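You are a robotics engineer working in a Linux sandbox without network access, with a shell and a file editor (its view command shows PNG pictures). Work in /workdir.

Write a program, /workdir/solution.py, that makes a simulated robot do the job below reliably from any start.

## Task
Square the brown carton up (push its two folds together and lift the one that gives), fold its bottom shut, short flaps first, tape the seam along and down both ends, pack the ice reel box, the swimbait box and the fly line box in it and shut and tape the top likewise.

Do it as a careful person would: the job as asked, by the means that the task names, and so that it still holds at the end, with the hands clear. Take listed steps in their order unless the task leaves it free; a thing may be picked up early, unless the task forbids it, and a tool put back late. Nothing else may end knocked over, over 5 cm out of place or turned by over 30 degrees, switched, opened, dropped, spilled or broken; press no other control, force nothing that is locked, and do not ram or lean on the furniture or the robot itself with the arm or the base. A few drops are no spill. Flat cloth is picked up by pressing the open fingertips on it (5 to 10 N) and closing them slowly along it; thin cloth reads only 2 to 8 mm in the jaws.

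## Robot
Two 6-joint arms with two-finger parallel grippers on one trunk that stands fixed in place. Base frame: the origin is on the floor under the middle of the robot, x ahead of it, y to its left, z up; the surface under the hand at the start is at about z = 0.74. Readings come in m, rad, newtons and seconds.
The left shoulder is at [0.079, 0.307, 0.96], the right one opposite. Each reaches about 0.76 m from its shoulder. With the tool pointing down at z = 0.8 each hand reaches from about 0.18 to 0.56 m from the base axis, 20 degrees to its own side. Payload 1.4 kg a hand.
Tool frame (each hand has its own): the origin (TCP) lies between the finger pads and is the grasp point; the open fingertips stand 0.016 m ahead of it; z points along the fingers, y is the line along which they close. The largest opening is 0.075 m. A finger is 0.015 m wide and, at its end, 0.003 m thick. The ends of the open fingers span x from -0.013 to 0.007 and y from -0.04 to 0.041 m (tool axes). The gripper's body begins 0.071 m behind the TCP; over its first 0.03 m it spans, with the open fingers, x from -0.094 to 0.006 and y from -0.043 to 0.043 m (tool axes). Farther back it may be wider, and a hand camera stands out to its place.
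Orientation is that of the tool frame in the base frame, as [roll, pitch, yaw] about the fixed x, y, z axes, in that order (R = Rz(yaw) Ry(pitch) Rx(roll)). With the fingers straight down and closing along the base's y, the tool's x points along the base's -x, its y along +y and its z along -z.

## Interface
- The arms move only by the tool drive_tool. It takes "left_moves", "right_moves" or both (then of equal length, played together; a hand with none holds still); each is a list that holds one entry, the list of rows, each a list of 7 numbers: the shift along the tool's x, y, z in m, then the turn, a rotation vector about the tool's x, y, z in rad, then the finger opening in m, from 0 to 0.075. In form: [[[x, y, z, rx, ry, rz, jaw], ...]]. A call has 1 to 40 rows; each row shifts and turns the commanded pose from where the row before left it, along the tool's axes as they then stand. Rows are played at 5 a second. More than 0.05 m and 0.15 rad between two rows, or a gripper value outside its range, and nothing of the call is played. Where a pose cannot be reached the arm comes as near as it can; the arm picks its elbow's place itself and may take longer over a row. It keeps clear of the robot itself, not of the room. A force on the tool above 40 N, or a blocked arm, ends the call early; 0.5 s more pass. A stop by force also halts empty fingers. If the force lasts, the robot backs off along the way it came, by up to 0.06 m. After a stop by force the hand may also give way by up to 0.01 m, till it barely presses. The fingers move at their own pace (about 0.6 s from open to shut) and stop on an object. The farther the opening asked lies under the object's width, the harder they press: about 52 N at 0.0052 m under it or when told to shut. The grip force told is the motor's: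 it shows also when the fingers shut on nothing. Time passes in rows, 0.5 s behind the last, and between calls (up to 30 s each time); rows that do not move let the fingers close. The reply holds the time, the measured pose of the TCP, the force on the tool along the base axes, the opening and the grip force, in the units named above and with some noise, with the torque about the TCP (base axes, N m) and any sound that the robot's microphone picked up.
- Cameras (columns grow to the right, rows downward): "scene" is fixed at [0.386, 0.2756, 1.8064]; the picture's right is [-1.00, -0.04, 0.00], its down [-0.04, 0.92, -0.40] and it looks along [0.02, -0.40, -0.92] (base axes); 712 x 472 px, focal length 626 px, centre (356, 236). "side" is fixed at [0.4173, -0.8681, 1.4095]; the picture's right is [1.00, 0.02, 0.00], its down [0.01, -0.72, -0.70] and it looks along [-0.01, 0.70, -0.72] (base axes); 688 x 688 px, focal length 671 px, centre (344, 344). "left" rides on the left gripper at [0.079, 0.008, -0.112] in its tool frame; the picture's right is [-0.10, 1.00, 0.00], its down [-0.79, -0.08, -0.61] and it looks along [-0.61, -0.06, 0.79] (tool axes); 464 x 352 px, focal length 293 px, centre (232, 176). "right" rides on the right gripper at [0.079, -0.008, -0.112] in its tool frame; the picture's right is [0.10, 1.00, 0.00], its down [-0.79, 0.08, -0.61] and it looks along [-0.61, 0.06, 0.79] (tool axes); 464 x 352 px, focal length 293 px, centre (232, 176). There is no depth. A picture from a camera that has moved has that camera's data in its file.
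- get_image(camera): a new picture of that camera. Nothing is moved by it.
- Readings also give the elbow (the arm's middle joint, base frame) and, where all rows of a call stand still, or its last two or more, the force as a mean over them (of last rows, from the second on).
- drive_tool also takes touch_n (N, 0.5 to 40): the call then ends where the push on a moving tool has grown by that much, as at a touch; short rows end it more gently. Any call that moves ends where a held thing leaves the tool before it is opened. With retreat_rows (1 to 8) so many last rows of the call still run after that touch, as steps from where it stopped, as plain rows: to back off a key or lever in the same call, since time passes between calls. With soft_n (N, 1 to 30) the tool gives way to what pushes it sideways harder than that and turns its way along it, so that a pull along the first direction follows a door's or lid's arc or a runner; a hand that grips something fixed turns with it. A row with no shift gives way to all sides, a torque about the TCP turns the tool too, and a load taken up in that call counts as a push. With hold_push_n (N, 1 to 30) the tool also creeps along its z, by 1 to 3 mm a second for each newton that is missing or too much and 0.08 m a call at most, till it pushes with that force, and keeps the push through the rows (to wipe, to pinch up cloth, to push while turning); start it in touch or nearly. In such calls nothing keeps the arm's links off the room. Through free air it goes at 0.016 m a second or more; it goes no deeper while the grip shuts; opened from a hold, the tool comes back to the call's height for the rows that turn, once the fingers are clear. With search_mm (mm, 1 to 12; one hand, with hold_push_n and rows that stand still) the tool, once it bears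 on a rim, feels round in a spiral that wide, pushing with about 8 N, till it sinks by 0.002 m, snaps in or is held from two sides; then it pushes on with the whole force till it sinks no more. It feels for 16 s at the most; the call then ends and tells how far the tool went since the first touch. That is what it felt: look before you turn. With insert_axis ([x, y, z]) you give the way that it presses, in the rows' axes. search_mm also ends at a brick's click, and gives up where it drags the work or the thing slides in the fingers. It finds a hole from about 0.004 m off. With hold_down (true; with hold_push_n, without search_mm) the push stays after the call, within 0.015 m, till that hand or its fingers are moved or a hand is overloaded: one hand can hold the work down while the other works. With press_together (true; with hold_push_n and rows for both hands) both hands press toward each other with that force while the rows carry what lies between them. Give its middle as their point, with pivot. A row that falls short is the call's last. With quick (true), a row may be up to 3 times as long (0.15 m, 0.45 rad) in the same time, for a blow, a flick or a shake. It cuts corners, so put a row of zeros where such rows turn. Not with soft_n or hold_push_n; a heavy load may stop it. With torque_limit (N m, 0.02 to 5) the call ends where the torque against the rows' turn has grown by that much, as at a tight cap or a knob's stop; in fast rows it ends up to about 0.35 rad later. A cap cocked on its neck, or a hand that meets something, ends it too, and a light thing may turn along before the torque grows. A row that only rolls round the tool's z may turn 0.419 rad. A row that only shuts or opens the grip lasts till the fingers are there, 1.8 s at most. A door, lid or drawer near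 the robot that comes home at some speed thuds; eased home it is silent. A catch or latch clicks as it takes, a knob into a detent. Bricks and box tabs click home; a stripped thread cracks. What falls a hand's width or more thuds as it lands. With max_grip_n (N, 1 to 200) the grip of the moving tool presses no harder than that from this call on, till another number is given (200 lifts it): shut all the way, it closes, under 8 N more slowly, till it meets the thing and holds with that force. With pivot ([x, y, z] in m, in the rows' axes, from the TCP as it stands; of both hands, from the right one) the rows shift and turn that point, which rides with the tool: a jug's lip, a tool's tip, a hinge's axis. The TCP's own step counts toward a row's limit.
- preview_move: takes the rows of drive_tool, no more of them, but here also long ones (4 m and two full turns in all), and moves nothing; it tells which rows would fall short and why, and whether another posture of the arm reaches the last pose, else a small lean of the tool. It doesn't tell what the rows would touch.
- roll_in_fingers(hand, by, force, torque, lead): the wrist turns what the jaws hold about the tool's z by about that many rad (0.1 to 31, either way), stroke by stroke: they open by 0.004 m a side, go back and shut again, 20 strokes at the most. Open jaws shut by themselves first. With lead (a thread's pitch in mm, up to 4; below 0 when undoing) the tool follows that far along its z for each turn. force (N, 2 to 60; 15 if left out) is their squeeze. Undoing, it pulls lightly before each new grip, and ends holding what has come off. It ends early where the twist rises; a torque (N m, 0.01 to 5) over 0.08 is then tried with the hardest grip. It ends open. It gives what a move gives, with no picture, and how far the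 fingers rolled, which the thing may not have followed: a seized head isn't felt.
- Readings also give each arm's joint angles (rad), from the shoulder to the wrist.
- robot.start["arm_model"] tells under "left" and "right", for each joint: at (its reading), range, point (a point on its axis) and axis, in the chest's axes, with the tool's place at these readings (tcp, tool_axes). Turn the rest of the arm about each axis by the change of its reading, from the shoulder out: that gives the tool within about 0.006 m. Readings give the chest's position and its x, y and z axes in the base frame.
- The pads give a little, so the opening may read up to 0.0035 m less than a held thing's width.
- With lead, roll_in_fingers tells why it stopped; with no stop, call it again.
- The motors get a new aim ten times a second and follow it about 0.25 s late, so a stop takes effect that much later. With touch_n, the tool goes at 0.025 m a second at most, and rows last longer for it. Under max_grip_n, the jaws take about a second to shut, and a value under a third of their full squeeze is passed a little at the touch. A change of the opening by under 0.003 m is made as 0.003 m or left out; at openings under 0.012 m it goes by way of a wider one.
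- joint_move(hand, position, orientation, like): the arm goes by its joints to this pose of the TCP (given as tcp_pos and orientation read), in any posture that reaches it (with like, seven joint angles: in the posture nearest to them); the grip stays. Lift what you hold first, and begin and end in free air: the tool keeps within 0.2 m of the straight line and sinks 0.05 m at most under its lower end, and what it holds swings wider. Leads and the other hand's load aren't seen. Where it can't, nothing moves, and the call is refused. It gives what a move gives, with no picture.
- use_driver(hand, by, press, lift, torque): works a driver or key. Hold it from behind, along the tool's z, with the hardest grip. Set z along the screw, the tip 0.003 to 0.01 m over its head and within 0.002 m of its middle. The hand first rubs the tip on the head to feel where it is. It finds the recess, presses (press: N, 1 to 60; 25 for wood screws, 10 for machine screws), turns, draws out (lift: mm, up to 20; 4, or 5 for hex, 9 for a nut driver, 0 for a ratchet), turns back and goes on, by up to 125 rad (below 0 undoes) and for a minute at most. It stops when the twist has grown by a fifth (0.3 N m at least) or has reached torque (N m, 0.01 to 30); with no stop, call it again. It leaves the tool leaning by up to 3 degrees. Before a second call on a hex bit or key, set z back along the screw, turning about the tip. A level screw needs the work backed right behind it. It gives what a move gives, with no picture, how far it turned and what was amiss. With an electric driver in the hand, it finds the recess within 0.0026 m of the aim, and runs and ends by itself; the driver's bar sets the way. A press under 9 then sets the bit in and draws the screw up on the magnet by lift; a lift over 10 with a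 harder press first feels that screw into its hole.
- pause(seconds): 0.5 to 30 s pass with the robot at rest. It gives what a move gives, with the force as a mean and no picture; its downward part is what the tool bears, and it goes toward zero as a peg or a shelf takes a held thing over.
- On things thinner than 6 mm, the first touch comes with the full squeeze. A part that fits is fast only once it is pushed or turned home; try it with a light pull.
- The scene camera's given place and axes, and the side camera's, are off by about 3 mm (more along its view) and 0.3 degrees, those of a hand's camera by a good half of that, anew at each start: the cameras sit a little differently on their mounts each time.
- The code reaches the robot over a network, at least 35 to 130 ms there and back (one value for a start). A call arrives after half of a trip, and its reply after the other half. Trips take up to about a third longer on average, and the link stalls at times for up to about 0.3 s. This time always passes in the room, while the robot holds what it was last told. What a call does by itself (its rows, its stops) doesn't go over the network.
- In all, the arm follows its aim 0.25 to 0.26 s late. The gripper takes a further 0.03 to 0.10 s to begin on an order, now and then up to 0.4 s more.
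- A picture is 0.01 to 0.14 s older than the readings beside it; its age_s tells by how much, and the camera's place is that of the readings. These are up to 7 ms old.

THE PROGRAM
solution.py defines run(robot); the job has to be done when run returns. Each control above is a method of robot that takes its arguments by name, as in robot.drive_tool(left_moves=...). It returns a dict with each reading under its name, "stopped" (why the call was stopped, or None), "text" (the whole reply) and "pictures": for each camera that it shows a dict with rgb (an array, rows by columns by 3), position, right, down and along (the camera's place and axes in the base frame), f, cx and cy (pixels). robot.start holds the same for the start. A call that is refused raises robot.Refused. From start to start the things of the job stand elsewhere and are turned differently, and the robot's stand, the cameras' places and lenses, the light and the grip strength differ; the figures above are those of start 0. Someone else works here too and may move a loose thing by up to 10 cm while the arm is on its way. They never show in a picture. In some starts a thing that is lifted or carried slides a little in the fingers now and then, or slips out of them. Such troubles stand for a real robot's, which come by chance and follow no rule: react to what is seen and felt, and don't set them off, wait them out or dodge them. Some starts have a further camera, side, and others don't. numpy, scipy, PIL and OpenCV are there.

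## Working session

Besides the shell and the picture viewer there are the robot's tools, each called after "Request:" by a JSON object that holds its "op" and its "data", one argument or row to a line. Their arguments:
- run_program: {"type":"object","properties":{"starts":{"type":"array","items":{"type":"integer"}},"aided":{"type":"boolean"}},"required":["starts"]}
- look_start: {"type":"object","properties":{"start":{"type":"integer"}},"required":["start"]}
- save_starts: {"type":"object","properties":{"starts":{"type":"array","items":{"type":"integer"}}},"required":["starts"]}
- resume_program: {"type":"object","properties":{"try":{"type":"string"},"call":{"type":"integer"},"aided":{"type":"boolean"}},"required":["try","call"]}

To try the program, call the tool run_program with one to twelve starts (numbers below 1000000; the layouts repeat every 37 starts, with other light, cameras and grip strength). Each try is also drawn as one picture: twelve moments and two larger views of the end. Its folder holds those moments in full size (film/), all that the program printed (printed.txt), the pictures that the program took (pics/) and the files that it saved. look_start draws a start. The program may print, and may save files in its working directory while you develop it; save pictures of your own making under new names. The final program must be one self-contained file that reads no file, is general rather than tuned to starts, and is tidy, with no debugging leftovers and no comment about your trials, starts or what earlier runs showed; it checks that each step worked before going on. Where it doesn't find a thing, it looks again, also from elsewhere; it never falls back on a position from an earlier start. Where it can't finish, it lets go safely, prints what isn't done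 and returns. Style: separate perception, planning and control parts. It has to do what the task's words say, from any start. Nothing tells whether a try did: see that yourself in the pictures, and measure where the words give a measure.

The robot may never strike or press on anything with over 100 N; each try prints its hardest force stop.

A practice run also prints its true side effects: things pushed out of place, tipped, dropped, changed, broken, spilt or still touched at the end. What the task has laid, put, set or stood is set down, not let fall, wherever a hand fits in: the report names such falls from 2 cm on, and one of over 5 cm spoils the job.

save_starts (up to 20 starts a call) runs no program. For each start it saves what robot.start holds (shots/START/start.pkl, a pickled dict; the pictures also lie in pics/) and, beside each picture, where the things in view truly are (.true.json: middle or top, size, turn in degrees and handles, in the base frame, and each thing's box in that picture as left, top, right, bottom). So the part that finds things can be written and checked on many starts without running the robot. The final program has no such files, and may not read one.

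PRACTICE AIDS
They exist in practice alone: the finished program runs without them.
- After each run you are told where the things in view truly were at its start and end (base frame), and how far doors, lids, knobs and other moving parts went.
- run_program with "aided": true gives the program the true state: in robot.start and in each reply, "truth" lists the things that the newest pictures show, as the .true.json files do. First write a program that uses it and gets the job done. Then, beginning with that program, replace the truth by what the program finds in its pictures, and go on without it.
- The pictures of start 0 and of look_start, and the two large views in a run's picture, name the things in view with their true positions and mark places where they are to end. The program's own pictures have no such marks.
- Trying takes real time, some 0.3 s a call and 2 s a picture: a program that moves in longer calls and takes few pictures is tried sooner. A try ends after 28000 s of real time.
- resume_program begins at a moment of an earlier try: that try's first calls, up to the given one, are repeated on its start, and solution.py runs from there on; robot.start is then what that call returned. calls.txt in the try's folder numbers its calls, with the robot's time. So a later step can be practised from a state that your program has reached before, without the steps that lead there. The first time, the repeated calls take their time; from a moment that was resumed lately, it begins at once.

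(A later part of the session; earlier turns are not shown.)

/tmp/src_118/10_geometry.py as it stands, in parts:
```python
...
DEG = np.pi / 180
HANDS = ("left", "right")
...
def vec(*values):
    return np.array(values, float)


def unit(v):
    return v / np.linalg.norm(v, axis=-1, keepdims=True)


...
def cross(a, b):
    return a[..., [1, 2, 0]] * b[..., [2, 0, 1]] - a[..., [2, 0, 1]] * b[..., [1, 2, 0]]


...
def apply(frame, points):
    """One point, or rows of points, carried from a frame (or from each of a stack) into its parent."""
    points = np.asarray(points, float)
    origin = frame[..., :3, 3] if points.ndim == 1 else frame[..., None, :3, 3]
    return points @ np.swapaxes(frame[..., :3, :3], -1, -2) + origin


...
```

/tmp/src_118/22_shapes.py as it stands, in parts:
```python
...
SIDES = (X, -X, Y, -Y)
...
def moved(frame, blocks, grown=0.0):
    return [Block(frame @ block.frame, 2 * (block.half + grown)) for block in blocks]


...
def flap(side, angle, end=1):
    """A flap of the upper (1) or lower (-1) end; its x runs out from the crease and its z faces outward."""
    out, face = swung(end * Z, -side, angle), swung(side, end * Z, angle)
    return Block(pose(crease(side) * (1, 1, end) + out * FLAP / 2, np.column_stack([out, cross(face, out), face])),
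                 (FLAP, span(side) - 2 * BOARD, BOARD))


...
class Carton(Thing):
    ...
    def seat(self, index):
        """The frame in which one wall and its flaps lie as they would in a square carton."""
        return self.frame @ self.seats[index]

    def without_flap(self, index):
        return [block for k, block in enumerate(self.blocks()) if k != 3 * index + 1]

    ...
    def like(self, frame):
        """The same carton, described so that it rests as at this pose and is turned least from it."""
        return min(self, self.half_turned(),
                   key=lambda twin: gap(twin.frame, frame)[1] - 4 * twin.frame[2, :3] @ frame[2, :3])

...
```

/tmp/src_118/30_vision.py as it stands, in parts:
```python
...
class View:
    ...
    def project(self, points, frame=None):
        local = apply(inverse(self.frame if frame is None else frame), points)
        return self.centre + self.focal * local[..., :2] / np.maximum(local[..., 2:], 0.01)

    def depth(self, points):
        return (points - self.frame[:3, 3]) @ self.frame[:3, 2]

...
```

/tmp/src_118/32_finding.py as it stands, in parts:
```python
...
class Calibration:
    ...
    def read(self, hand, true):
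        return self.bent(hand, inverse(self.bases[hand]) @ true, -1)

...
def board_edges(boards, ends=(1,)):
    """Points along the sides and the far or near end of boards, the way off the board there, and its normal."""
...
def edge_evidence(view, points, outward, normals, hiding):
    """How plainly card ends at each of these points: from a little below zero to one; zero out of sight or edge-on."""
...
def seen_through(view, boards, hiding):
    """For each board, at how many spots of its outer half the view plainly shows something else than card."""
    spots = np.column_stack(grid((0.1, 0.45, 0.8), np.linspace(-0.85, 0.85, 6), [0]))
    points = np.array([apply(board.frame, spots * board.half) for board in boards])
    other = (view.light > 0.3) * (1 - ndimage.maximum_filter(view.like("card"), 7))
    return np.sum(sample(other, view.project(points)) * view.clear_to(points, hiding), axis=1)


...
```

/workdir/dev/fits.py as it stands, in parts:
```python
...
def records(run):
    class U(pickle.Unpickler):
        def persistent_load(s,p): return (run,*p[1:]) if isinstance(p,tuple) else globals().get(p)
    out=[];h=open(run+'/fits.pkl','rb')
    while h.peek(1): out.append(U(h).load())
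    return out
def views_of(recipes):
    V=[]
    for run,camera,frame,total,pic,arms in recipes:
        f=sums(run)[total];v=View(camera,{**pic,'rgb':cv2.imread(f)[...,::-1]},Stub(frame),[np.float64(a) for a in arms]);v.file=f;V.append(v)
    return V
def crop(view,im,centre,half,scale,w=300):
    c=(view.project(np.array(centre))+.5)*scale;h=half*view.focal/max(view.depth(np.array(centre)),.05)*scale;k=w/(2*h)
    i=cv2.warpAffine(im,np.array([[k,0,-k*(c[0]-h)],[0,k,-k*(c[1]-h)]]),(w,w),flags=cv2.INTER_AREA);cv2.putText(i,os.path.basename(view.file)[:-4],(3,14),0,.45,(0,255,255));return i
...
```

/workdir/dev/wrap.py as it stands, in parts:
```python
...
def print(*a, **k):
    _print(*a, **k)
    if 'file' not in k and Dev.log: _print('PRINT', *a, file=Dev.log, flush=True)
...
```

```bash
cd /workdir && for r in runs/108_*; do echo -n "${r: -3}: "; awk '/===== 5/,/===== 6/' $r/log.txt | grep -c "pause (9" | tr '\n' '/';awk '/===== 12/,/===== 13/' $r/log.txt | grep -c "pause (9" | tr '\n' ' '; done; echo; for s in 323 322; do awk '/===== 12/,/===== 13/' runs/119_start$s/log.txt | grep "pause (9\|FLAPS\|MOVED\|fingers" | cut -c1-190; echo; done; grep -n "^CREASED\|CREASED =" src/*.py | head -3; sed -n 173,206p src/62_lookout.py
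```

```text
300: 2/2 301: 2/2 302: 2/2 303: 2/2 304: 2/2 305: 2/2 306: 2/2 307: 2/2 308: 2/2 309: 2/2 310: 2/2 311: 2/2 
[521 914s] fingers right 2.6mm 53.6N
[522 920s]    MOVED ice reel box [0.347, 0.087, 0.767] 154.0 -> [0.444, -0.163, 0.768] 131.0 1
[522 920s]    MOVED swimbait box [0.321, 0.028, 0.762] 151.0 -> [0.396, -0.206, 0.763] 128.0 1
[522 920s]    MOVED fly line box [0.338, 0.07, 0.805] 65.0 -> [0.429, -0.174, 0.805] 41.0 1
[524 922s] fingers right 29.6mm 0.0N
[539 945s]    MOVED ice reel box [0.444, -0.163, 0.767] 131.0 -> [0.446, -0.167, 0.767] 131.0 0
[550 959s] FLAPS (0.422,-0.190,0.792,-50) err[ 0.9 -2.1  0.3] -0.5d lean2.2 up[55.  0.  1. -1.]  w87 b 90? 90 90? 90? t 0 56 1 -1 @0.478,-0.136,0.792 y-50 t90
[556 971s] fingers right 26.5mm 3.1N
[557 980s] pause (9,) w87 b 90 90 90? 90? t 0 148 1 -1 @0.476,-0.133,0.792 y-49 t90
[558 982s] fingers right 60.5mm 0.2N
[568 989s] FLAPS (0.420,-0.186,0.792,-49) err[ 0.  -0.8  0.3] -0.0d lean2.3 up[70.  0.  1. -1.]  w87 b 90 90 90 90? t 0 92 1 -1 @0.476,-0.133,0.792 y-49 t90
[574 1001s] fingers right 25.5mm 2.7N
[575 1010s] pause (9,) w87 b 90 90 90 90? t 0 148 1 -1 @0.473,-0.129,0.792 y-49 t90
[576 1012s] fingers right 60.5mm 0.2N
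[586 1019s] FLAPS (0.418,-0.182,0.792,-49) err[ 1.3 -0.7  0.3] -0.0d lean2.4 up[69.  0.  1. -1.]  w87 b 90? 90 90 90? t 0 93 1 -1 @0.473,-0.129,0.792 y-49 t90
[592 1030s] fingers right 24.8mm 2.8N
[593 1039s] pause (9,) w87 b 90 90 90 90? t 0 149 1 -1 @0.471,-0.126,0.792 y-49 t90
[594 1041s] fingers right 59.8mm 0.6N
[604 1048s] FLAPS (0.416,-0.180,0.792,-49) err[ 0.8 -0.3  0.3] -0.5d lean2.3 up[69.  0.  1. -1.]  w87 b 90? 90 90 90? t 0 93 1 -1 @0.471,-0.127,0.792 y-49 t90
[610 1059s] fingers right 24.3mm 2.7N
[611 1068s] pause (9,) w87 b 90 90 90 90? t 0 150 1 -1 @0.468,-0.123,0.792 y-49 t90
[612 1070s] fingers right 60.4mm 0.2N
[622 1077s] FLAPS (0.413,-0.177,0.792,-49) err[ 0.6 -1.5  0.3] -0.2d lean2.2 up[66.  0.  1. -1.]  w87 b 90? 90 90 90? t 0 93 1 -1 @0.468,-0.123,0.792 y-49 t90
[628 1088s] fingers right 24.7mm 3.1N
[629 1097s] pause (9,) w87 b 90 90 90 90? t 0 150 1 -1 @0.466,-0.120,0.792 y-49 t90
[630 1099s] fingers right 59.7mm 0.2N
[633 1102s]    MOVED ice reel box [0.446, -0.167, 0.767] 131.0 -> [0.435, -0.153, 0.767] 132.0 0
[640 1106s] FLAPS (0.411,-0.174,0.792,-49) err[ 0.8 -0.5  0.3] +0.0d lean2.2 up[92.  0.  1. -1.]  w87 b 90? 90 90 90 t 0 93 1 -1 @0.466,-0.121,0.792 y-49 t90
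[647 1129s]    MOVED ice reel box [0.435, -0.153, 0.767] 132.0 -> [0.432, -0.149, 0.767] 132.0 0
[647 1129s]    MOVED fly line box [0.421, -0.166, 0.805] 42.0 -> [0.418, -0.161, 0.805] 42.0 0
[654 1141s]    MOVED swimbait box [0.396, -0.207, 0.762] 128.0 -> [0.385, -0.193, 0.762] 128.0 0
[658 1143s] FLAPS (0.408,-0.169,0.792,-48) err[ 1.  -0.7  0.3] +0.3d lean1.9 up[92. 60.  1. -2.]  w87 b 90 90 90? 90 t 59 91 0 -1 @0.463,-0.116,0.792 y-48 t90
[665 1162s] fingers right 26.2mm 3.7N
[666 1172s] pause (9,) w87 b 90 90 90 90 t 148 91 0 -1 @0.464,-0.118,0.792 y-49 t90
[667 1173s] fingers right 60.0mm 0.1N
[677 1186s] FLAPS (0.408,-0.171,0.792,-49) err[ 0.5 -0.6  0.3] +0.1d lean2.4 up[92. 88.  1. -1.]  w87 b 90 90 90 90 t 89 91 0 -1 @0.464,-0.118,0.792 y-49 t90

[488 860s] fingers left 2.7mm 56.0N
[489 866s]    MOVED ice reel box [0.361, 0.094, 0.767] 135.0 -> [0.449, -0.163, 0.77] 130.0 1
[489 866s]    MOVED fly line box [0.347, 0.085, 0.805] -135.0 -> [0.434, -0.172, 0.807] -140.0 1
[491 868s] fingers left 29.5mm 0.0N
[504 888s]    MOVED swimbait box [0.315, 0.047, 0.762] 133.0 -> [0.4, -0.207, 0.762] 127.0 0
[506 894s]    MOVED ice reel box [0.449, -0.164, 0.767] 130.0 -> [0.452, -0.168, 0.767] 131.0 0
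[506 894s]    MOVED swimbait box [0.4, -0.207, 0.762] 127.0 -> [0.404, -0.212, 0.762] 128.0 0
[506 894s]    MOVED fly line box [0.435, -0.172, 0.805] -140.0 -> [0.438, -0.176, 0.805] -139.0 0
[517 907s] FLAPS (0.428,-0.190,0.792,-50) err[-1.3 -2.3  0.3] -0.2d lean2.4 up[56.  0.  1. -1.]  w87 b 90? 90? 90 90 t 0 56 1 -1 @0.486,-0.136,0.792 y-50 t90
[523 917s] fingers right 26.0mm 2.9N
[524 927s] pause (9,) w87 b 90 90? 90 90 t 0 146 1 -1 @0.484,-0.134,0.792 y-49 t90
[525 928s] fingers right 60.1mm 0.1N
[535 938s] FLAPS (0.426,-0.190,0.792,-49) err[-1.5 -3.9  0.3] +0.2d lean2.4 up[80.  1.  0. -1.]  w87 b 90 90 90 90 t 0 88 1 -1 @0.484,-0.134,0.792 y-49 t90
[541 952s] fingers right 24.6mm 3.0N
[542 962s] pause (9,) w87 b 90 90? 90 90 t 0 148 1 -1 @0.482,-0.131,0.792 y-49 t90
[543 963s] fingers right 59.6mm 0.7N
[553 974s] FLAPS (0.425,-0.187,0.792,-49) err[-1.  -3.8  0.3] +0.3d lean2.3 up[96.  1.  0. -1.]  w87 b 90 90 90 90 t 0 90 1 -1 @0.482,-0.131,0.792 y-49 t90
[571 1009s] FLAPS (0.424,-0.185,0.792,-49) err[-0.7 -2.7  0.3] +0.0d lean2.2 up[90. 68.  1. -1.]  w87 b 90 90 90 90 t 69 90 0 -1 @0.481,-0.130,0.792 y-49 t90
[578 1028s] fingers right 26.2mm 4.3N
[579 1038s] pause (9,) w87 b 90? 90 90 90 t 145 90 0 -1 @0.482,-0.132,0.792 y-50 t90
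[580 1039s] fingers right 60.2mm 0.1N
[590 1051s] FLAPS (0.423,-0.186,0.792,-50) err[-2.3 -2.5  0.3] +0.2d lean2.5 up[90. 86.  1. -1.]  w87 b 90 90 90 90 t 87 90 0 -1 @0.482,-0.132,0.792 y-50 t90

src/44_plan_flaps.py:9:BENT, FOLDED, CREASED = 35 * DEG, 48 * DEG, 82 * DEG

    def inspect_flaps(self, hand, flaps=(), angle=0):
        """Locate the standing carton and read its upper flaps, of which this hand may have folded some to an angle."""
        scene, before = self.scene, self.scene.carton.upper
        self.glance(CARTON, self.views(hand), scene.carton.folded(flaps, angle))
        scene.put(scene.carton.changed(upper=before))
        views = self.look_on_flaps(hand)
        carton = self.locate(CARTON, views, scene.carton.folded(flaps, angle))
        open_to_view = SHORTS + LONGS if carton.upper[list(LONGS)].max() < 20 * DEG else LONGS
        self.read_flaps(views, flaps, [index for index in open_to_view if index not in flaps])

    def read_flaps(self, views, flaps, untouched=()):
        """Read the angles of some upper flaps, and check those of untouched ones."""
        carton, hiding = self.scene.carton, self.scene.hiding(CARTON)
        for index in (*flaps, *untouched):
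            carton = with_flap_read(views, carton, index, hiding, 7.0 if index in untouched else 2.0)
        self.scene.put(refined(views, carton, hiding, NARROWING[2:]).thing)

    def sees_shut(self, views):
        """Whether both long flaps, which have been pressed shut, are so in these views."""
        self.scene.put(self.scene.carton.folded(range(4), SHUT))
        self.read_flaps(views, (), LONGS)
        return self.scene.carton.upper[list(LONGS)].min() > STAYS_SHUT

    def relocate_carton(self, views, closely):
        """Find the carton after a move that was cut short; one that lies may have opened or fallen flat."""
        carton = self.scene.carton
        unfolded = not carton.stands() and max(*carton.upper, *carton.lower) < 20 * DEG
        carton = self.locate(CARTON, views, *(opening_stages(carton.place()) if unfolded else ()))
        if closely and carton.stands():
            self.inspect_flaps("right")
        elif closely:
            self.inspect(CARTON)
```

```bash
cd /workdir && grep -n "def with_flap_read" -B2 -A48 src/32_finding.py; sed -n 1,125p src/30_vision.py; ls runs/119_start323/pics | awk -F_ '$1>=560 && $1<=600' | grep png | tr '\n' ' '; cat dev/flaps.py | head -30
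```

```text
189-
190-
191:def with_flap_read(views, carton, index, hiding, trust=2.0):
192-    """The carton with an upper flap at the angle at which it explains most edges that nothing else explains.
193-
194-    Trust is the evidence that it takes to move the flap far from its supposed angle. A long flap that has been
195-    pressed shut springs only halfway back.
196-    """
197-    first, last = (-10, 120) if index in SHORTS else (40 if carton.upper[index] > 80 * DEG else -10, 90)
198-    angles = np.arange(first, last + 1, 2) * DEG
199-    flaps = moved(carton.seat(index), [flap(SIDES[index], angle) for angle in angles])
200-    others = carton.without_flap(index)
201-    own, opposite = board_edges(flaps), board_edges([carton.blocks()[3 * (index ^ 1) + 1]], (1, -1))
202-    score = -trust * np.minimum(np.abs(angles - carton.upper[index]), 1)
203-    for view in views:
204-        weight = 1 if view.camera in HANDS else 0.5
205-        score += weight * edge_evidence(view, *own, hiding + others).sum(axis=1)
206-        score -= weight * seen_through(view, flaps, hiding + others) / 2
207-        taken, spots = np.maximum(edge_evidence(view, *opposite, hiding + others), 0), opposite[0] - 0.006 * opposite[1]
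208-        score -= [weight * np.sum(taken * board.hides(view.frame[:3, 3], spots)) for board in flaps]
209-    return carton.folded([index], angles[np.argmax(ndimage.gaussian_filter1d(score, 1))])
210-
211-
212-def tape_contrasts(views, carton):
213-    """For spots along the seam and down both ends, how much the middle differs from the card on both sides of it."""
214-    tracks = [(np.linspace(-0.09, 0.09, 10)[:, None] * X + LID * Z, Z)]
215-    tracks += [(end * OUTSIDE[0] / 2 + vec(0.04, 0.03, 0.02)[:, None] * Z, end) for end in (X, -X)]
216-    across, contrasts = vec(-0.05, -0.044, -0.009, -0.005, 0.005, 0.009, 0.044, 0.05)[:, None] * Y, []
217-    for spots, face in tracks:
218-        points, seen = apply(carton.frame, spots[:, None] + across), []
219-        for view in views:
220-            pixels = view.project(points)
221-            looks = np.dstack([sample(view.chroma, pixels), 0.5 * np.log(sample(view.light, pixels))])
222-            middle = np.median(looks[:, 2:6], axis=1)
223-            clear = view.clear_to(points, ()) & (unit(view.frame[:3, 3] - points) @ carton.frame[:3, :3] @ face > 0.25)
224-            sides = [np.where(clear[:, side].all(axis=1) & clear[:, 2:6].all(axis=1),
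225-                              np.linalg.norm(middle - looks[:, side].mean(axis=1), axis=1), np.nan)
226-                     for side in (slice(0, 2), slice(6, 8))]
227-            seen.append(np.fmin(*sides))
228-        contrasts.append(np.fmax.reduce(seen))
229-    return np.concatenate(contrasts)
230-
231-
232-def likeliest(views, thing, frames, inset, pitch, count=1):
233-    """Those of many poses at which the thing's edges lie best within its colour."""
234-    (colour, blocks), = thing.parts.items()
235-    points = np.vstack([block.rim(inset, pitch) for block in blocks])
236-    points = points[np.unique(np.rint(points / (0.7 * pitch)), axis=0, return_index=True)[1]]
237-    for screen in thing.screens:
238-        points = points[~screen.hides(frames[0, 2, :3], points)]
239-    votes = [(view, view.free * np.minimum(2.5 * cv2.blur(view.like(colour), (3, 3)) - 1, 1)) for view in views]
# ----------------------------------------------------------------------------------------------
# Perception: pictures, colours and outlines
# ----------------------------------------------------------------------------------------------

# A colour is a line of (log red/green, log blue/green) values from pale to deep, with a tolerance,
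# and the least and the most brightness beside that of the table.
TABLE_COLOUR, TINT_IN_CARTON = vec(-0.06, 0.045), vec(0.18, -0.25)
COLOURS = {
    "card": ((0.28, -0.40), (0.40, -0.62), 0.12, (0.2, 9)),
    "tape": ((0.47, -0.85), (0.66, -1.50), 0.15, (0.2, 9)),
    "blue": ((-0.15, 0.34), (-0.70, 0.95), 0.15, (0.12, 9)),
    "green": ((-0.36, -0.42), (-1.20, -0.95), 0.24, (0.15, 9)),
    "yellow": ((0.20, -0.90), (0.32, -2.40), 0.19, (0.2, 9)),
    "yellow in glare": ((0.03, -0.46), (0.14, -0.75), 0.11, (1.1, 9)),
    "red": ((0.75, -0.05), (1.80, -0.20), 0.28, (0.2, 9)),
    "paper": ((0.0, -0.02), (0.14, -0.2), 0.09, (1.1, 9)),
    "table": ((-0.05, 0.03), (-0.10, 0.10), 0.06, (0.6, 1.35)),
}
HAND_VIEW_DOUBT, FIXED_VIEW_DOUBT = 0.0018, 0.003
PRINTED, ALSO = ("blue", "green", "yellow", "paper"), {"card": "tape", "yellow": "yellow in glare"}
EDGES = [(a, b) for a, b in itertools.combinations(range(8), 2) if np.abs(CORNERS[a] - CORNERS[b]).sum() == 2]


def sample(image, pixels):
    flat = pixels.reshape(-1, 2)[:, ::-1].T
    planes = image.reshape(*image.shape[:2], -1)
    values = [ndimage.map_coordinates(planes[..., k], flat, order=1, mode="nearest") for k in range(planes.shape[2])]
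    return np.stack(values, axis=-1).reshape(pixels.shape[:-1] + image.shape[2:])


def camera_frame(picture):
    return pose(picture["position"], unit(np.array([picture[k] for k in ("right", "down", "along")])).T)


class View:
    """A picture with its camera's pose and a mask of the parts in which the robot is not in the way."""

    def __init__(self, camera, picture, calibration, arms):
        self.camera, self.given = camera, camera_frame(picture)
        self.frame = calibration.camera(camera, self.given)
        self.focal, self.centre = picture["f"], vec(picture["cx"], picture["cy"]) - 0.5
        self.rgb = np.asarray(picture["rgb"], np.float32)
        self.free = np.ones(self.rgb.shape[:2], np.uint8)
        for balls in arms:
            for limb in np.split(balls, LIMB_ENDS):
                self.hide(limb)
        smooth = cv2.GaussianBlur(self.rgb, (0, 0), 0.7) + 3
        self.chroma, self.light = np.log(smooth[..., [0, 2]] / smooth[..., 1:2]), smooth.mean(axis=-1)
        self.balance()
        self.likeness, self.doubt = {}, HAND_VIEW_DOUBT if camera in HANDS else FIXED_VIEW_DOUBT

    def hide(self, balls, margin=3):
        balls = balls[self.depth(balls[:, :3]) > 0.03]
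        if len(balls):
            radii = self.focal * balls[:, 3] / self.depth(balls[:, :3]) + margin
            ring = swung(X[:2], Y[:2], np.arange(12) * np.pi / 6)
            self.fill(self.free, self.project(balls[:, :3])[:, None] + radii[:, None, None] * ring, 0)

    def balance(self):
        """Take out the picture's colour cast and brightness, by the table's colour."""
        x, y = grid(np.arange(0.2, 0.8, 0.015), np.arange(-0.7, 0.5, 0.015))
        pixels = self.project(np.column_stack([x, y, np.full(len(x), TABLE)]))
        pixels = pixels[self.lookup(self.free, pixels) > 0]
        chroma, light = sample(self.chroma, pixels), sample(self.light, pixels)
        table = (np.linalg.norm(chroma - TABLE_COLOUR, axis=-1) < 0.13) & (light > 70) & (light < 200)
        if table.sum() > 40:
            self.chroma -= np.float32(np.median(chroma[table], axis=0) - TABLE_COLOUR)
        self.light /= np.median(light[table]) if table.sum() > 40 else 125

    def like(self, colour):
        """For each pixel, from 0 to 1, how well it matches the colour. Tape and print count as what they are on."""
        if colour not in self.likeness:
            pale, deep, tolerance, (dark, bright) = map(np.float32, COLOURS[colour])
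            share = np.clip(dot(self.chroma - pale, deep - pale) / dot(deep - pale, deep - pale), 0, 1)
            off = self.chroma - pale - share[..., None] * (deep - pale)
            likeness = ((self.light > dark) & (self.light < bright)) / (1 + (dot(off, off) / tolerance ** 2) ** 2)
            if colour in ALSO:
                likeness = np.maximum(likeness, self.like(ALSO[colour]))
            if colour in PRINTED:
                brush = cv2.getStructuringElement(cv2.MORPH_ELLIPSE, (9, 9))
                likeness = cv2.morphologyEx(likeness, cv2.MORPH_CLOSE, brush)
                likeness[ndimage.binary_fill_holes(likeness > 0.4) & (likeness <= 0.4)] = 0.8
            self.likeness[colour] = likeness
        return self.likeness[colour]

    def project(self, points, frame=None):
        local = apply(inverse(self.frame if frame is None else frame), points)
        return self.centre + self.focal * local[..., :2] / np.maximum(local[..., 2:], 0.01)

    def depth(self, points):
        return (points - self.frame[:3, 3]) @ self.frame[:3, 2]

    def clear_to(self, points, blocks):
        """Which points the camera has in sight, with neither the robot nor these blocks in the way."""
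        seen = (self.lookup(self.free, self.project(points)) > 0) & (self.depth(points) > 0.03)
        for block in blocks:
            seen &= ~block.hides(self.frame[:3, 3], points)
        return seen

    @staticmethod
    def lookup(image, pixels):
        column, row = np.moveaxis(np.rint(pixels).astype(int), -1, 0)
        within = (column >= 0) & (column < image.shape[1]) & (row >= 0) & (row < image.shape[0])
        return image[row * within, column * within] * within

    @staticmethod
    def fill(mask, pixels, value):
        hull = cv2.convexHull(np.int32(8 * np.clip(pixels, -3000, 3000)).reshape(-1, 2))
        cv2.fillConvexPoly(mask, hull, value, shift=3)

    def cover(self, blocks):
        """The pixels that these blocks would cover."""
        mask = np.zeros_like(self.free)
        for block in blocks:
            if self.depth(block.corners()).max() > 0.02:
                self.fill(mask, self.project(block.corners()), 1)
        return mask


class Outline:
    """Points on the silhouette of some blocks, as one view would show it, with their outward normals."""

    def __init__(self, view, blocks, hiding=(), pitch=6):
        self.view = view
        owners, points, normals = [np.zeros(0, int)], [np.zeros((0, 3))], [np.zeros((0, 2))]
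560_side.png 561_right.png 562_left.png 566_scene.png 567_side.png 568_right.png 570_right.png 572_left.png 573_scene.png 574_side.png 576_scene.png 577_side.png 578_right.png 584_scene.png 585_side.png 586_right.png 588_right.png 590_left.png 591_scene.png 592_side.png 594_scene.png 595_side.png 596_right.png """flaps.py RUN.. : read all flaps in logged carton fits, against the truth"""
exec(open('/workdir/dev/fits.py').read().split("if __name__")[0])
def true_angles(T,c):
    out=[]
    for i in range(4):
        m=apply(c.seat(i),crease(SIDES[i]));fl=[t for n,t in T.items() if 'flap' in n and 'pivot' in t]
        t=min(fl,key=lambda t:np.linalg.norm(t['pivot']-m));out.append(t['now'] if np.linalg.norm(t['pivot']-m)<.03 else np.nan)
    return np.array(out)
if __name__=='__main__':
  for run in sys.argv[1:]:
    for r in records(run):
        c=r[6]
        if r[1]!='refined' or c.name!=CARTON or c.is_flat() or not c.stands() or r[3][0][1] not in HANDS: continue
        V=views_of(r[3]);t=time.time();true=true_angles(r[2],c)
        read=[with_flap_read(V,c,i,r[5][0]).upper[i]/DEG for i in range(4)]
        wrong=[with_flap_read(V,c.folded([i],(0 if true[i]>20 else 58)*DEG),i,r[5][0]).upper[i]/DEG for i in range(4)]
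        print(r[0],os.path.basename(V[0].file),'true',true.round(),'belief',(c.upper/DEG).round(),'read',np.round(read),'wrong prior',np.round(wrong),f'{(time.time()-t)/8:.2f}s')
```

```bash
cd /workdir && sed -n 150,189p src/32_finding.py; cat dev/fits.py | head -30; python3 - <<'P'
import cv2,numpy as np
d='runs/119_start323/pics/'
ims=[cv2.imread(d+f) for f in ('570_right.png','572_left.png')]
a=np.hstack([cv2.resize(i,None,fx=1.4,fy=1.4) for i in ims]);cv2.imwrite('v/a.jpg',a)
P
```

```text
    for within in narrowing:
        blocks, screens = seen(values), moved(shape(values[:count]).frame, thing.screens)
        lines = [Outline(view, blocks, hiding + screens).search(colour, within, drift)
                 for view, drift in zip(views, values[count:].reshape(-1, 2))]
        values = adjust(misses, weights_of(lines), values, spread, within / 3, drifts_of(lines))
    return Fit(shape(values[:count]), *agreement(lines, misses(values) + drifts_of(lines) @ values[count:]))


def board_edges(boards, ends=(1,)):
    """Points along the sides and the far or near end of boards, the way off the board there, and its normal."""
    across, along = np.linspace(-0.92, 0.92, 12), np.linspace(-0.3, 0.9, 5)
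    edges = [(end * X, across[:, None] * Y) for end in ends] + [(side * Y, along[:, None] * X) for side in (-1, 1)]
    points, outward = np.vstack([out + run for out, run in edges]), np.vstack([out + 0 * run for out, run in edges])
    return (np.array([apply(board.frame, points * board.half) for board in boards]),
            np.array([outward @ board.frame[:3, :3].T for board in boards]),
            np.array([[board.frame[:3, 2]] for board in boards]))


def edge_evidence(view, points, outward, normals, hiding):
    """How plainly card ends at each of these points: from a little below zero to one; zero out of sight or edge-on."""
    contrast = 0
    for offset in (0.003, 0.006):
        inside, outside = (view.project(points + sense * offset * outward) for sense in (-1, 1))
        shade = np.log(sample(view.light, inside) / sample(view.light, outside))
        card = sample(view.like("card"), inside)
        change = 2.5 * np.abs(shade) + 1 - sample(view.like("card"), outside)
        contrast += card * np.minimum(change, 1) - 0.3 * (1 - card)
    facing = dot(unit(view.frame[:3, 3] - points), normals)
    on_face = points - 0.004 * outward + 0.6 * BOARD * np.sign(facing)[..., None] * normals
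    seen = view.clear_to(on_face, hiding) * view.clear_to(points + 0.006 * outward, ())
    return (contrast / 2 - 0.15) * seen * np.minimum(4 * np.abs(facing), 1)


def seen_through(view, boards, hiding):
    """For each board, at how many spots of its outer half the view plainly shows something else than card."""
    spots = np.column_stack(grid((0.1, 0.45, 0.8), np.linspace(-0.85, 0.85, 6), [0]))
    points = np.array([apply(board.frame, spots * board.half) for board in boards])
    other = (view.light > 0.3) * (1 - ndimage.maximum_filter(view.like("card"), 7))
    return np.sum(sample(other, view.project(points)) * view.clear_to(points, hiding), axis=1)

"""library: records(run_dir) -> list of (call, kind, truth, views, thing, args, result); views are rebuilt lazily with views_of"""
import sys,json,glob,pickle,os;sys.path[:0]=['/workdir','/workdir/dev']
exec(open('/workdir/dev/vis.py').read())
class Stub:
    def __init__(s,f):s.f=f
    def camera(s,c,g):return s.f
def sums(run):
    f=run+'/sums.pkl'
    if not os.path.exists(f): pickle.dump({int(cv2.imread(p).astype(np.int64).sum()):p for p in glob.glob(os.path.abspath(run)+'/pics/*.png')},open(f,'wb'))
    return pickle.load(open(f,'rb'))
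def records(run):
    class U(pickle.Unpickler):
        def persistent_load(s,p): return (run,*p[1:]) if isinstance(p,tuple) else globals().get(p)
    out=[];h=open(run+'/fits.pkl','rb')
    while h.peek(1): out.append(U(h).load())
    return out
def views_of(recipes):
    V=[]
    for run,camera,frame,total,pic,arms in recipes:
        f=sums(run)[total];v=View(camera,{**pic,'rgb':cv2.imread(f)[...,::-1]},Stub(frame),[np.float64(a) for a in arms]);v.file=f;V.append(v)
    return V
def crop(view,im,centre,half,scale,w=300):
    c=(view.project(np.array(centre))+.5)*scale;h=half*view.focal/max(view.depth(np.array(centre)),.05)*scale;k=w/(2*h)
    i=cv2.warpAffine(im,np.array([[k,0,-k*(c[0]-h)],[0,k,-k*(c[1]-h)]]),(w,w),flags=cv2.INTER_AREA);cv2.putText(i,os.path.basename(view.file)[:-4],(3,14),0,.45,(0,255,255));return i
def show(views,thing,hiding,half=None,cols=4,w=300,within=.003,out='/workdir/v/a.jpg'):
    (colour,parts),=thing.parts.items();blocks=moved(thing.frame,parts);ims=[];half=half or 1.2*np.linalg.norm(thing.corners(),axis=1).max()
    for v in views:
        o=Outline(v,blocks,hiding).search(colour,within)
        if len(o.pixels):
            k=max(2,int(w/(2*half*o.scale)));i=crop(v,draw(v,[o],scale=k),thing.frame[:3,3],half,k,w);h,n=agreement([o],o.misses(blocks));cv2.putText(i,f'{h}/{n}',(3,30),0,.45,(0,255,255));ims.append(i)
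```

View /workdir/v/a.jpg

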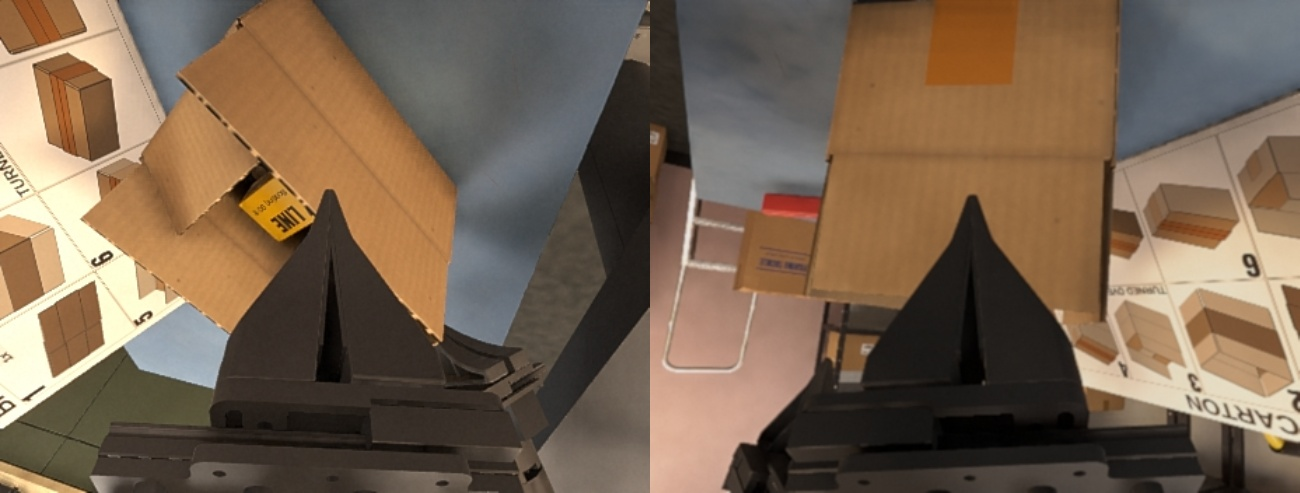

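```bash
cd /workdir && cat > exp/fl.py <<'P'
exec(open('/workdir/dev/fits.py').read().split("if __name__")[0])
R=[r for r in records('runs/119_start323') if r[1]=='flap' and r[0] in (568,)]
r=R[0];V=views_of(r[3]);c=r[4];hiding,index,trust=r[5];ims=[]
angles=np.arange(50,111,4)*DEG;flaps=moved(c.seat(index),[flap(SIDES[index],a) for a in angles]);others=c.without_flap(index);own=board_edges(flaps)
print((angles/DEG).round())
for v in V:
    print(v.camera,edge_evidence(v,*own,hiding+others).sum(axis=1).round(1),seen_through(v,flaps,hiding+others).round(1))
    im=cv2.resize(np.uint8(v.rgb[...,::-1]),None,fx=4,fy=4,interpolation=cv2.INTER_CUBIC)
    lk=cv2.resize(np.uint8(255*np.dstack([v.like('card')]*3)),None,fx=4,fy=4)
    for a,col in ((70,(0,0,255)),(92,(0,255,0))):
        b=moved(c.seat(index),[flap(SIDES[index],a*DEG)])
        for p in v.project(board_edges(b)[0][0]): cv2.circle(im,tuple(np.int32(4*(p+.5))),3,col,-1)
    m=apply(c.frame,vec(.03,0,.05)); ims.append(np.vstack([crop(v,im,m,.1,4,330),crop(v,lk,m,.1,4,330)]))
cv2.imwrite('v/a.jpg',np.hstack(ims))
P
python3 exp/fl.py
```

```text
[ 50.  54.  58.  62.  66.  70.  74.  78.  82.  86.  90.  94.  98. 102. 106. 110.]
right [-0.3 -0.3  0.3  1.   1.1  1.2  2.1  1.   1.6  1.7  0.6  1.5  1.5  0.8 -0.1 -0.4] [0. 0. 0. 0. 0. 0. 0. 0. 0. 0. 0. 0. 0. 0. 0. 0.]
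left [0. 0. 0. 0. 0. 0. 0. 0. 0. 0. 0. 0. 0. 0. 0. 0.] [0. 0. 0. 0. 0. 0. 0. 0. 0. 0. 0. 0. 0. 0. 0. 0.]
scene [-0.6 -0.5 -0.6 -0.7 -0.3  0.   0.4  0.5  0.3  1.3  1.2  0.7  0.6  0.6  0.6  0.4] [0. 0. 0. 0. 0. 0. 0. 0. 0. 0. 0. 0. 0. 0. 0. 0.]
side [ 0.7  2.   3.6  3.6  4.2  7.5  3.7  1.1  0.6 -0.   6.8  7.1  5.3  0.3  0.1  0.1] [0.  0.  0.  0.  0.  0.  0.  0.8 2.4 3.2 4.8 5.5 5.7 4.9 4.3 4. ]
```

View /workdir/v/a.jpg

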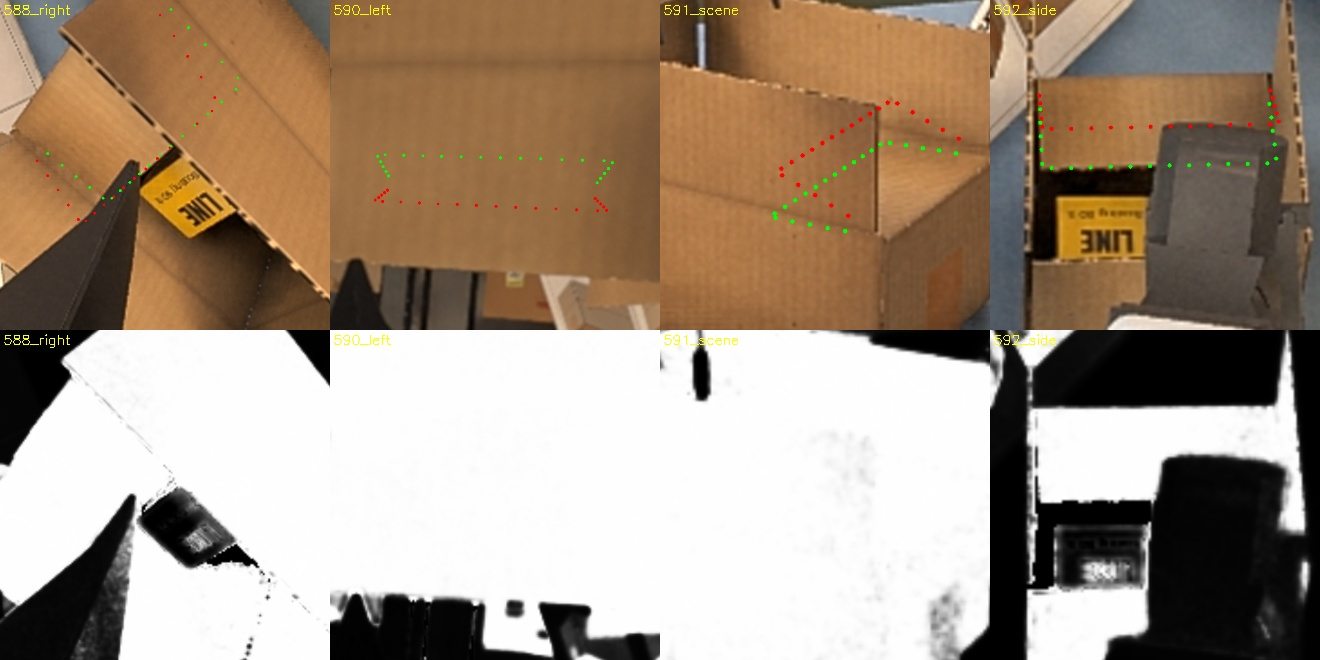

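```bash
cd /workdir && cat >> exp/fl.py <<'P'
ims=[]
for v,rec in zip(V,r[3]):
    if v.camera in HANDS: continue
    im=cv2.resize(np.uint8(v.rgb[...,::-1]),None,fx=3,fy=3,interpolation=cv2.INTER_CUBIC)
    cs,_=cv2.findContours(cv2.resize(1-v.free,None,fx=3,fy=3,interpolation=cv2.INTER_NEAREST),cv2.RETR_LIST,cv2.CHAIN_APPROX_NONE);cv2.drawContours(im,cs,-1,(0,255,0),1)
    b=rec[5][1]
    for k,p in enumerate(v.project(np.float64(b[:,:3]))):
        if k>=30: cv2.putText(im,str(k),tuple(np.int32(3*p)),0,.4,(0,255,255))
    ims.append(crop(v,im,np.float64(b[44,:3]),.22,3,650))
cv2.imwrite('v/a.jpg',np.hstack(ims))
P
python3 exp/fl.py >/dev/null; sed -n 1,75p src/25_clearance.py
```

```text
# ----------------------------------------------------------------------------------------------
# The robot's shape and its clearance. Arms are sets of balls, obstacles are blocks
# ----------------------------------------------------------------------------------------------

OPEN = 0.075
FINGER_BALLS = np.array(
    [(x, 0.002, 0.012, 0.004) for x in (-0.009, 0.001)]
    + [(x, 0.003, -0.002, 0.005) for x in (-0.018, -0.008, 0.001)]
    + [(x, 0.005, -0.02, 0.007) for x in (-0.031, -0.016, -0.001)]
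    + [(x, 0.008, -0.04, 0.009) for x in (-0.05, -0.027, -0.004)]
    + [(x, 0.011, -0.064, 0.012) for x in (-0.09, -0.062, -0.034, -0.006)])
PALM_BALLS = np.array(
    [(x, y, -0.083, 0.016) for x in (-0.082, -0.044, -0.008) for y in (-0.03, 0, 0.03)]
    + [(-0.044, 0, -0.11, 0.031), (-0.044, 0, -0.14, 0.031), (-0.085, 0, -0.11, 0.018)]
    + [(x, 0, -0.123, 0.009) for x in (0, 0.02, 0.04, 0.06)] + [(0.085, 0, -0.123, 0.018)])
LINK_RADII = vec(0.036, 0.036, 0.045, 0.04, 0.04, 0.04, 0.04, 0.05, 0.04, 0.04, 0.04, 0.05)
LIMB_ENDS = (15, 30, 39, 42, 47, 49, 55, 59)
FINGERS, PALM, LINKS, UPPER_LINK = slice(0, 30), slice(30, 47), slice(47, 59), slice(55, 59)
TABLE_BLOCK = Block(pose((0.6, 0, TABLE - 0.25)), (1.0, 2.4, 0.5))
TRUNK = [Block(pose((0, 0, 0.83)), (0.32, 0.88, 0.07)), Block(pose((-0.02, 0, 1.3)), (0.09, 0.09, 1.0))]
PLINTHS = [Block(pose(base - 0.06 * Z), (0.09, 0.09, 0.1)) for base in ARM_BASE.values()]


def with_radii(points, radii):
    return np.concatenate([points, np.broadcast_to(radii[:, None], points.shape[:-1] + (1,))], axis=-1)


def moved_balls(frame, balls):
    return with_radii(apply(frame, balls[:, :3]), balls[:, 3])


def arm_balls(hand, tool, opening, load=None):
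    """Fingers, palm, links and, last, what the hand carries."""
    finger = FINGER_BALLS + (0, opening / 2, 0, 0)
    joints, (shoulder, elbow, wrist, centre) = arm_posture(hand, tool)
    motor = centre + 0.035 * swung(Z, swung(X, Y, joints[..., 0]), joints[..., 1:4].sum(axis=-1) - np.pi / 2)
    links = [centre, motor] + [wrist + share * (elbow - wrist) for share in np.linspace(0, 1, 6)]
    links += [elbow + share * (shoulder - elbow) for share in (0.25, 0.5, 0.75, 1)]
    balls = [moved_balls(tool, np.vstack([finger, finger * (1, -1, 1, 1), PALM_BALLS])),
             with_radii(np.stack(links, axis=-2), LINK_RADII)]
    return np.concatenate(balls + ([] if load is None else [moved_balls(tool, load)]), axis=-2)


def clearance(balls, blocks):
    gaps = [(block.distance(balls[..., :3]) - balls[..., 3]).min(axis=-1) for block in blocks]
    return np.min(gaps, axis=0) if gaps else np.ones(balls.shape[:-2])


def spacing(first, second):
    """Smallest gap between two sets of balls."""
    a, b = first[..., :3], second[..., :3]
    squares = dot(a, a)[..., None] + dot(b, b)[..., None, :] - 2 * a @ np.swapaxes(b, -1, -2)
    return (np.sqrt(np.abs(squares)) - first[..., 3, None] - second[..., None, :, 3]).min(axis=(-1, -2))


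def own_room(balls):
    """How far an arm and its load stay from the robot's body and from the arm's own upper part."""
    outer = np.delete(balls, np.arange(LINKS.start, LINKS.stop), axis=-2)
    return np.min([clearance(balls, TRUNK) - 0.004, clearance(outer, PLINTHS) - 0.015,
                   spacing(outer, balls[..., UPPER_LINK, :]) - 0.02], axis=0)


def joint_line(start, end, step=0.04):
    count = int(np.ceil(np.abs((end - start) * (1, 1, 1, 0.6, 0.5, 0.4)).max() / step)) + 1
    return np.linspace(start, end, count + 1)[1:]


def shortened(line, tools_along, is_open, random, rounds=150):
    """A way by the joints with its detours cut, a few joints at a time."""
    def length(joints):
        tools = tools_along(joints)
        distance, angle = gap(tools[:-1], tools[1:])
        return np.sum(distance * (1 + 10 * np.maximum(tools[1:, 2, 3] - 1.05, 0)) + 0.1 * angle)

    for _ in range(rounds):
```

View /workdir/v/a.jpg

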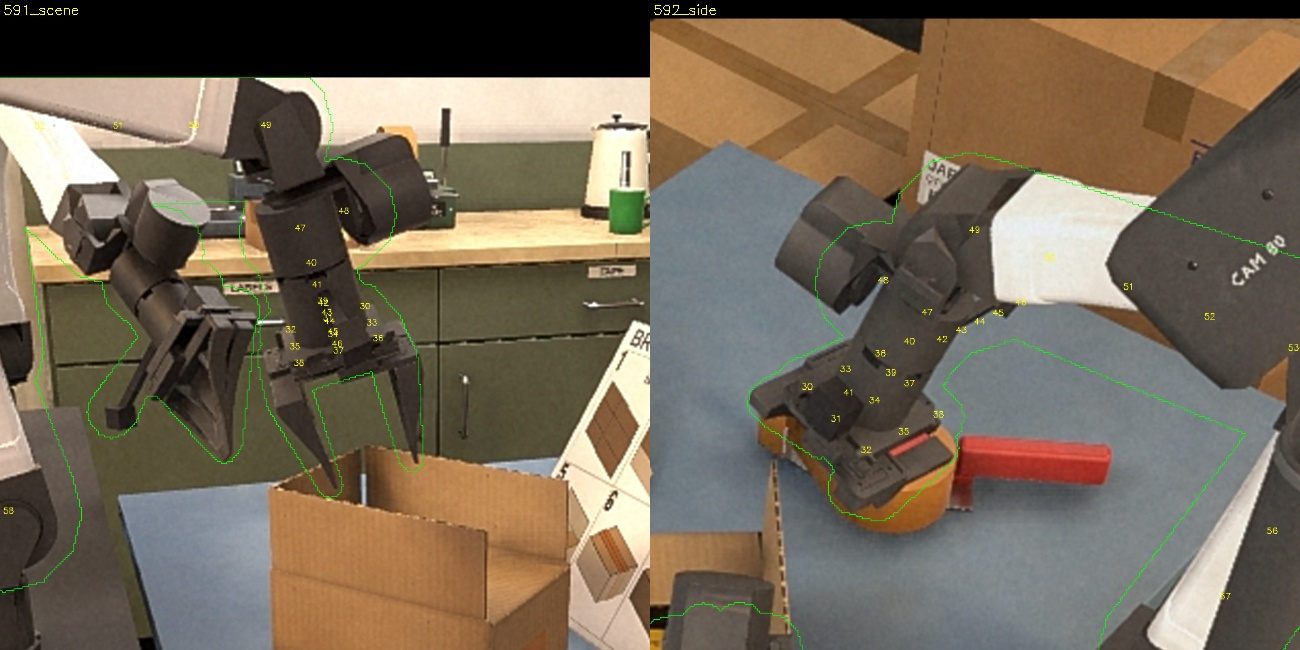

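```bash
cd /workdir && cat >> exp/fl.py <<'P'
rays=[]
for (v,rec),px in zip([(v,rec) for v,rec in zip(V,r[3]) if v.camera not in HANDS],[(388,188),(182,240)]):
    b=np.float64(rec[5][1]); c=v.project(b[44,:3])+.5; h=.22*v.focal/v.depth(b[44,:3]); p=c+(np.array(px)/325-1)*h-.5
    rays.append((v.frame[:3,3],unit(v.frame[:3,:3]@np.append((p-v.centre)/v.focal,1))))
A=sum(np.eye(3)-np.outer(d,d) for o,d in rays);P=np.linalg.solve(A,sum((np.eye(3)-np.outer(d,d))@o for o,d in rays))
ax=unit(b[48,:3]-b[47,:3]);lk=unit(b[47,:3]-b[49,:3]);print('RES',(P-b[47,:3])@np.column_stack([ax,lk,cross(ax,lk)]),[np.linalg.norm(cross(P-o,d)) for o,d in rays])
P
python3 exp/fl.py | grep RES
```

```text
RES [ 0.076 -0.005 -0.001] [np.float64(0.00016447262244072375), np.float64(0.0001644726224408792)]
```

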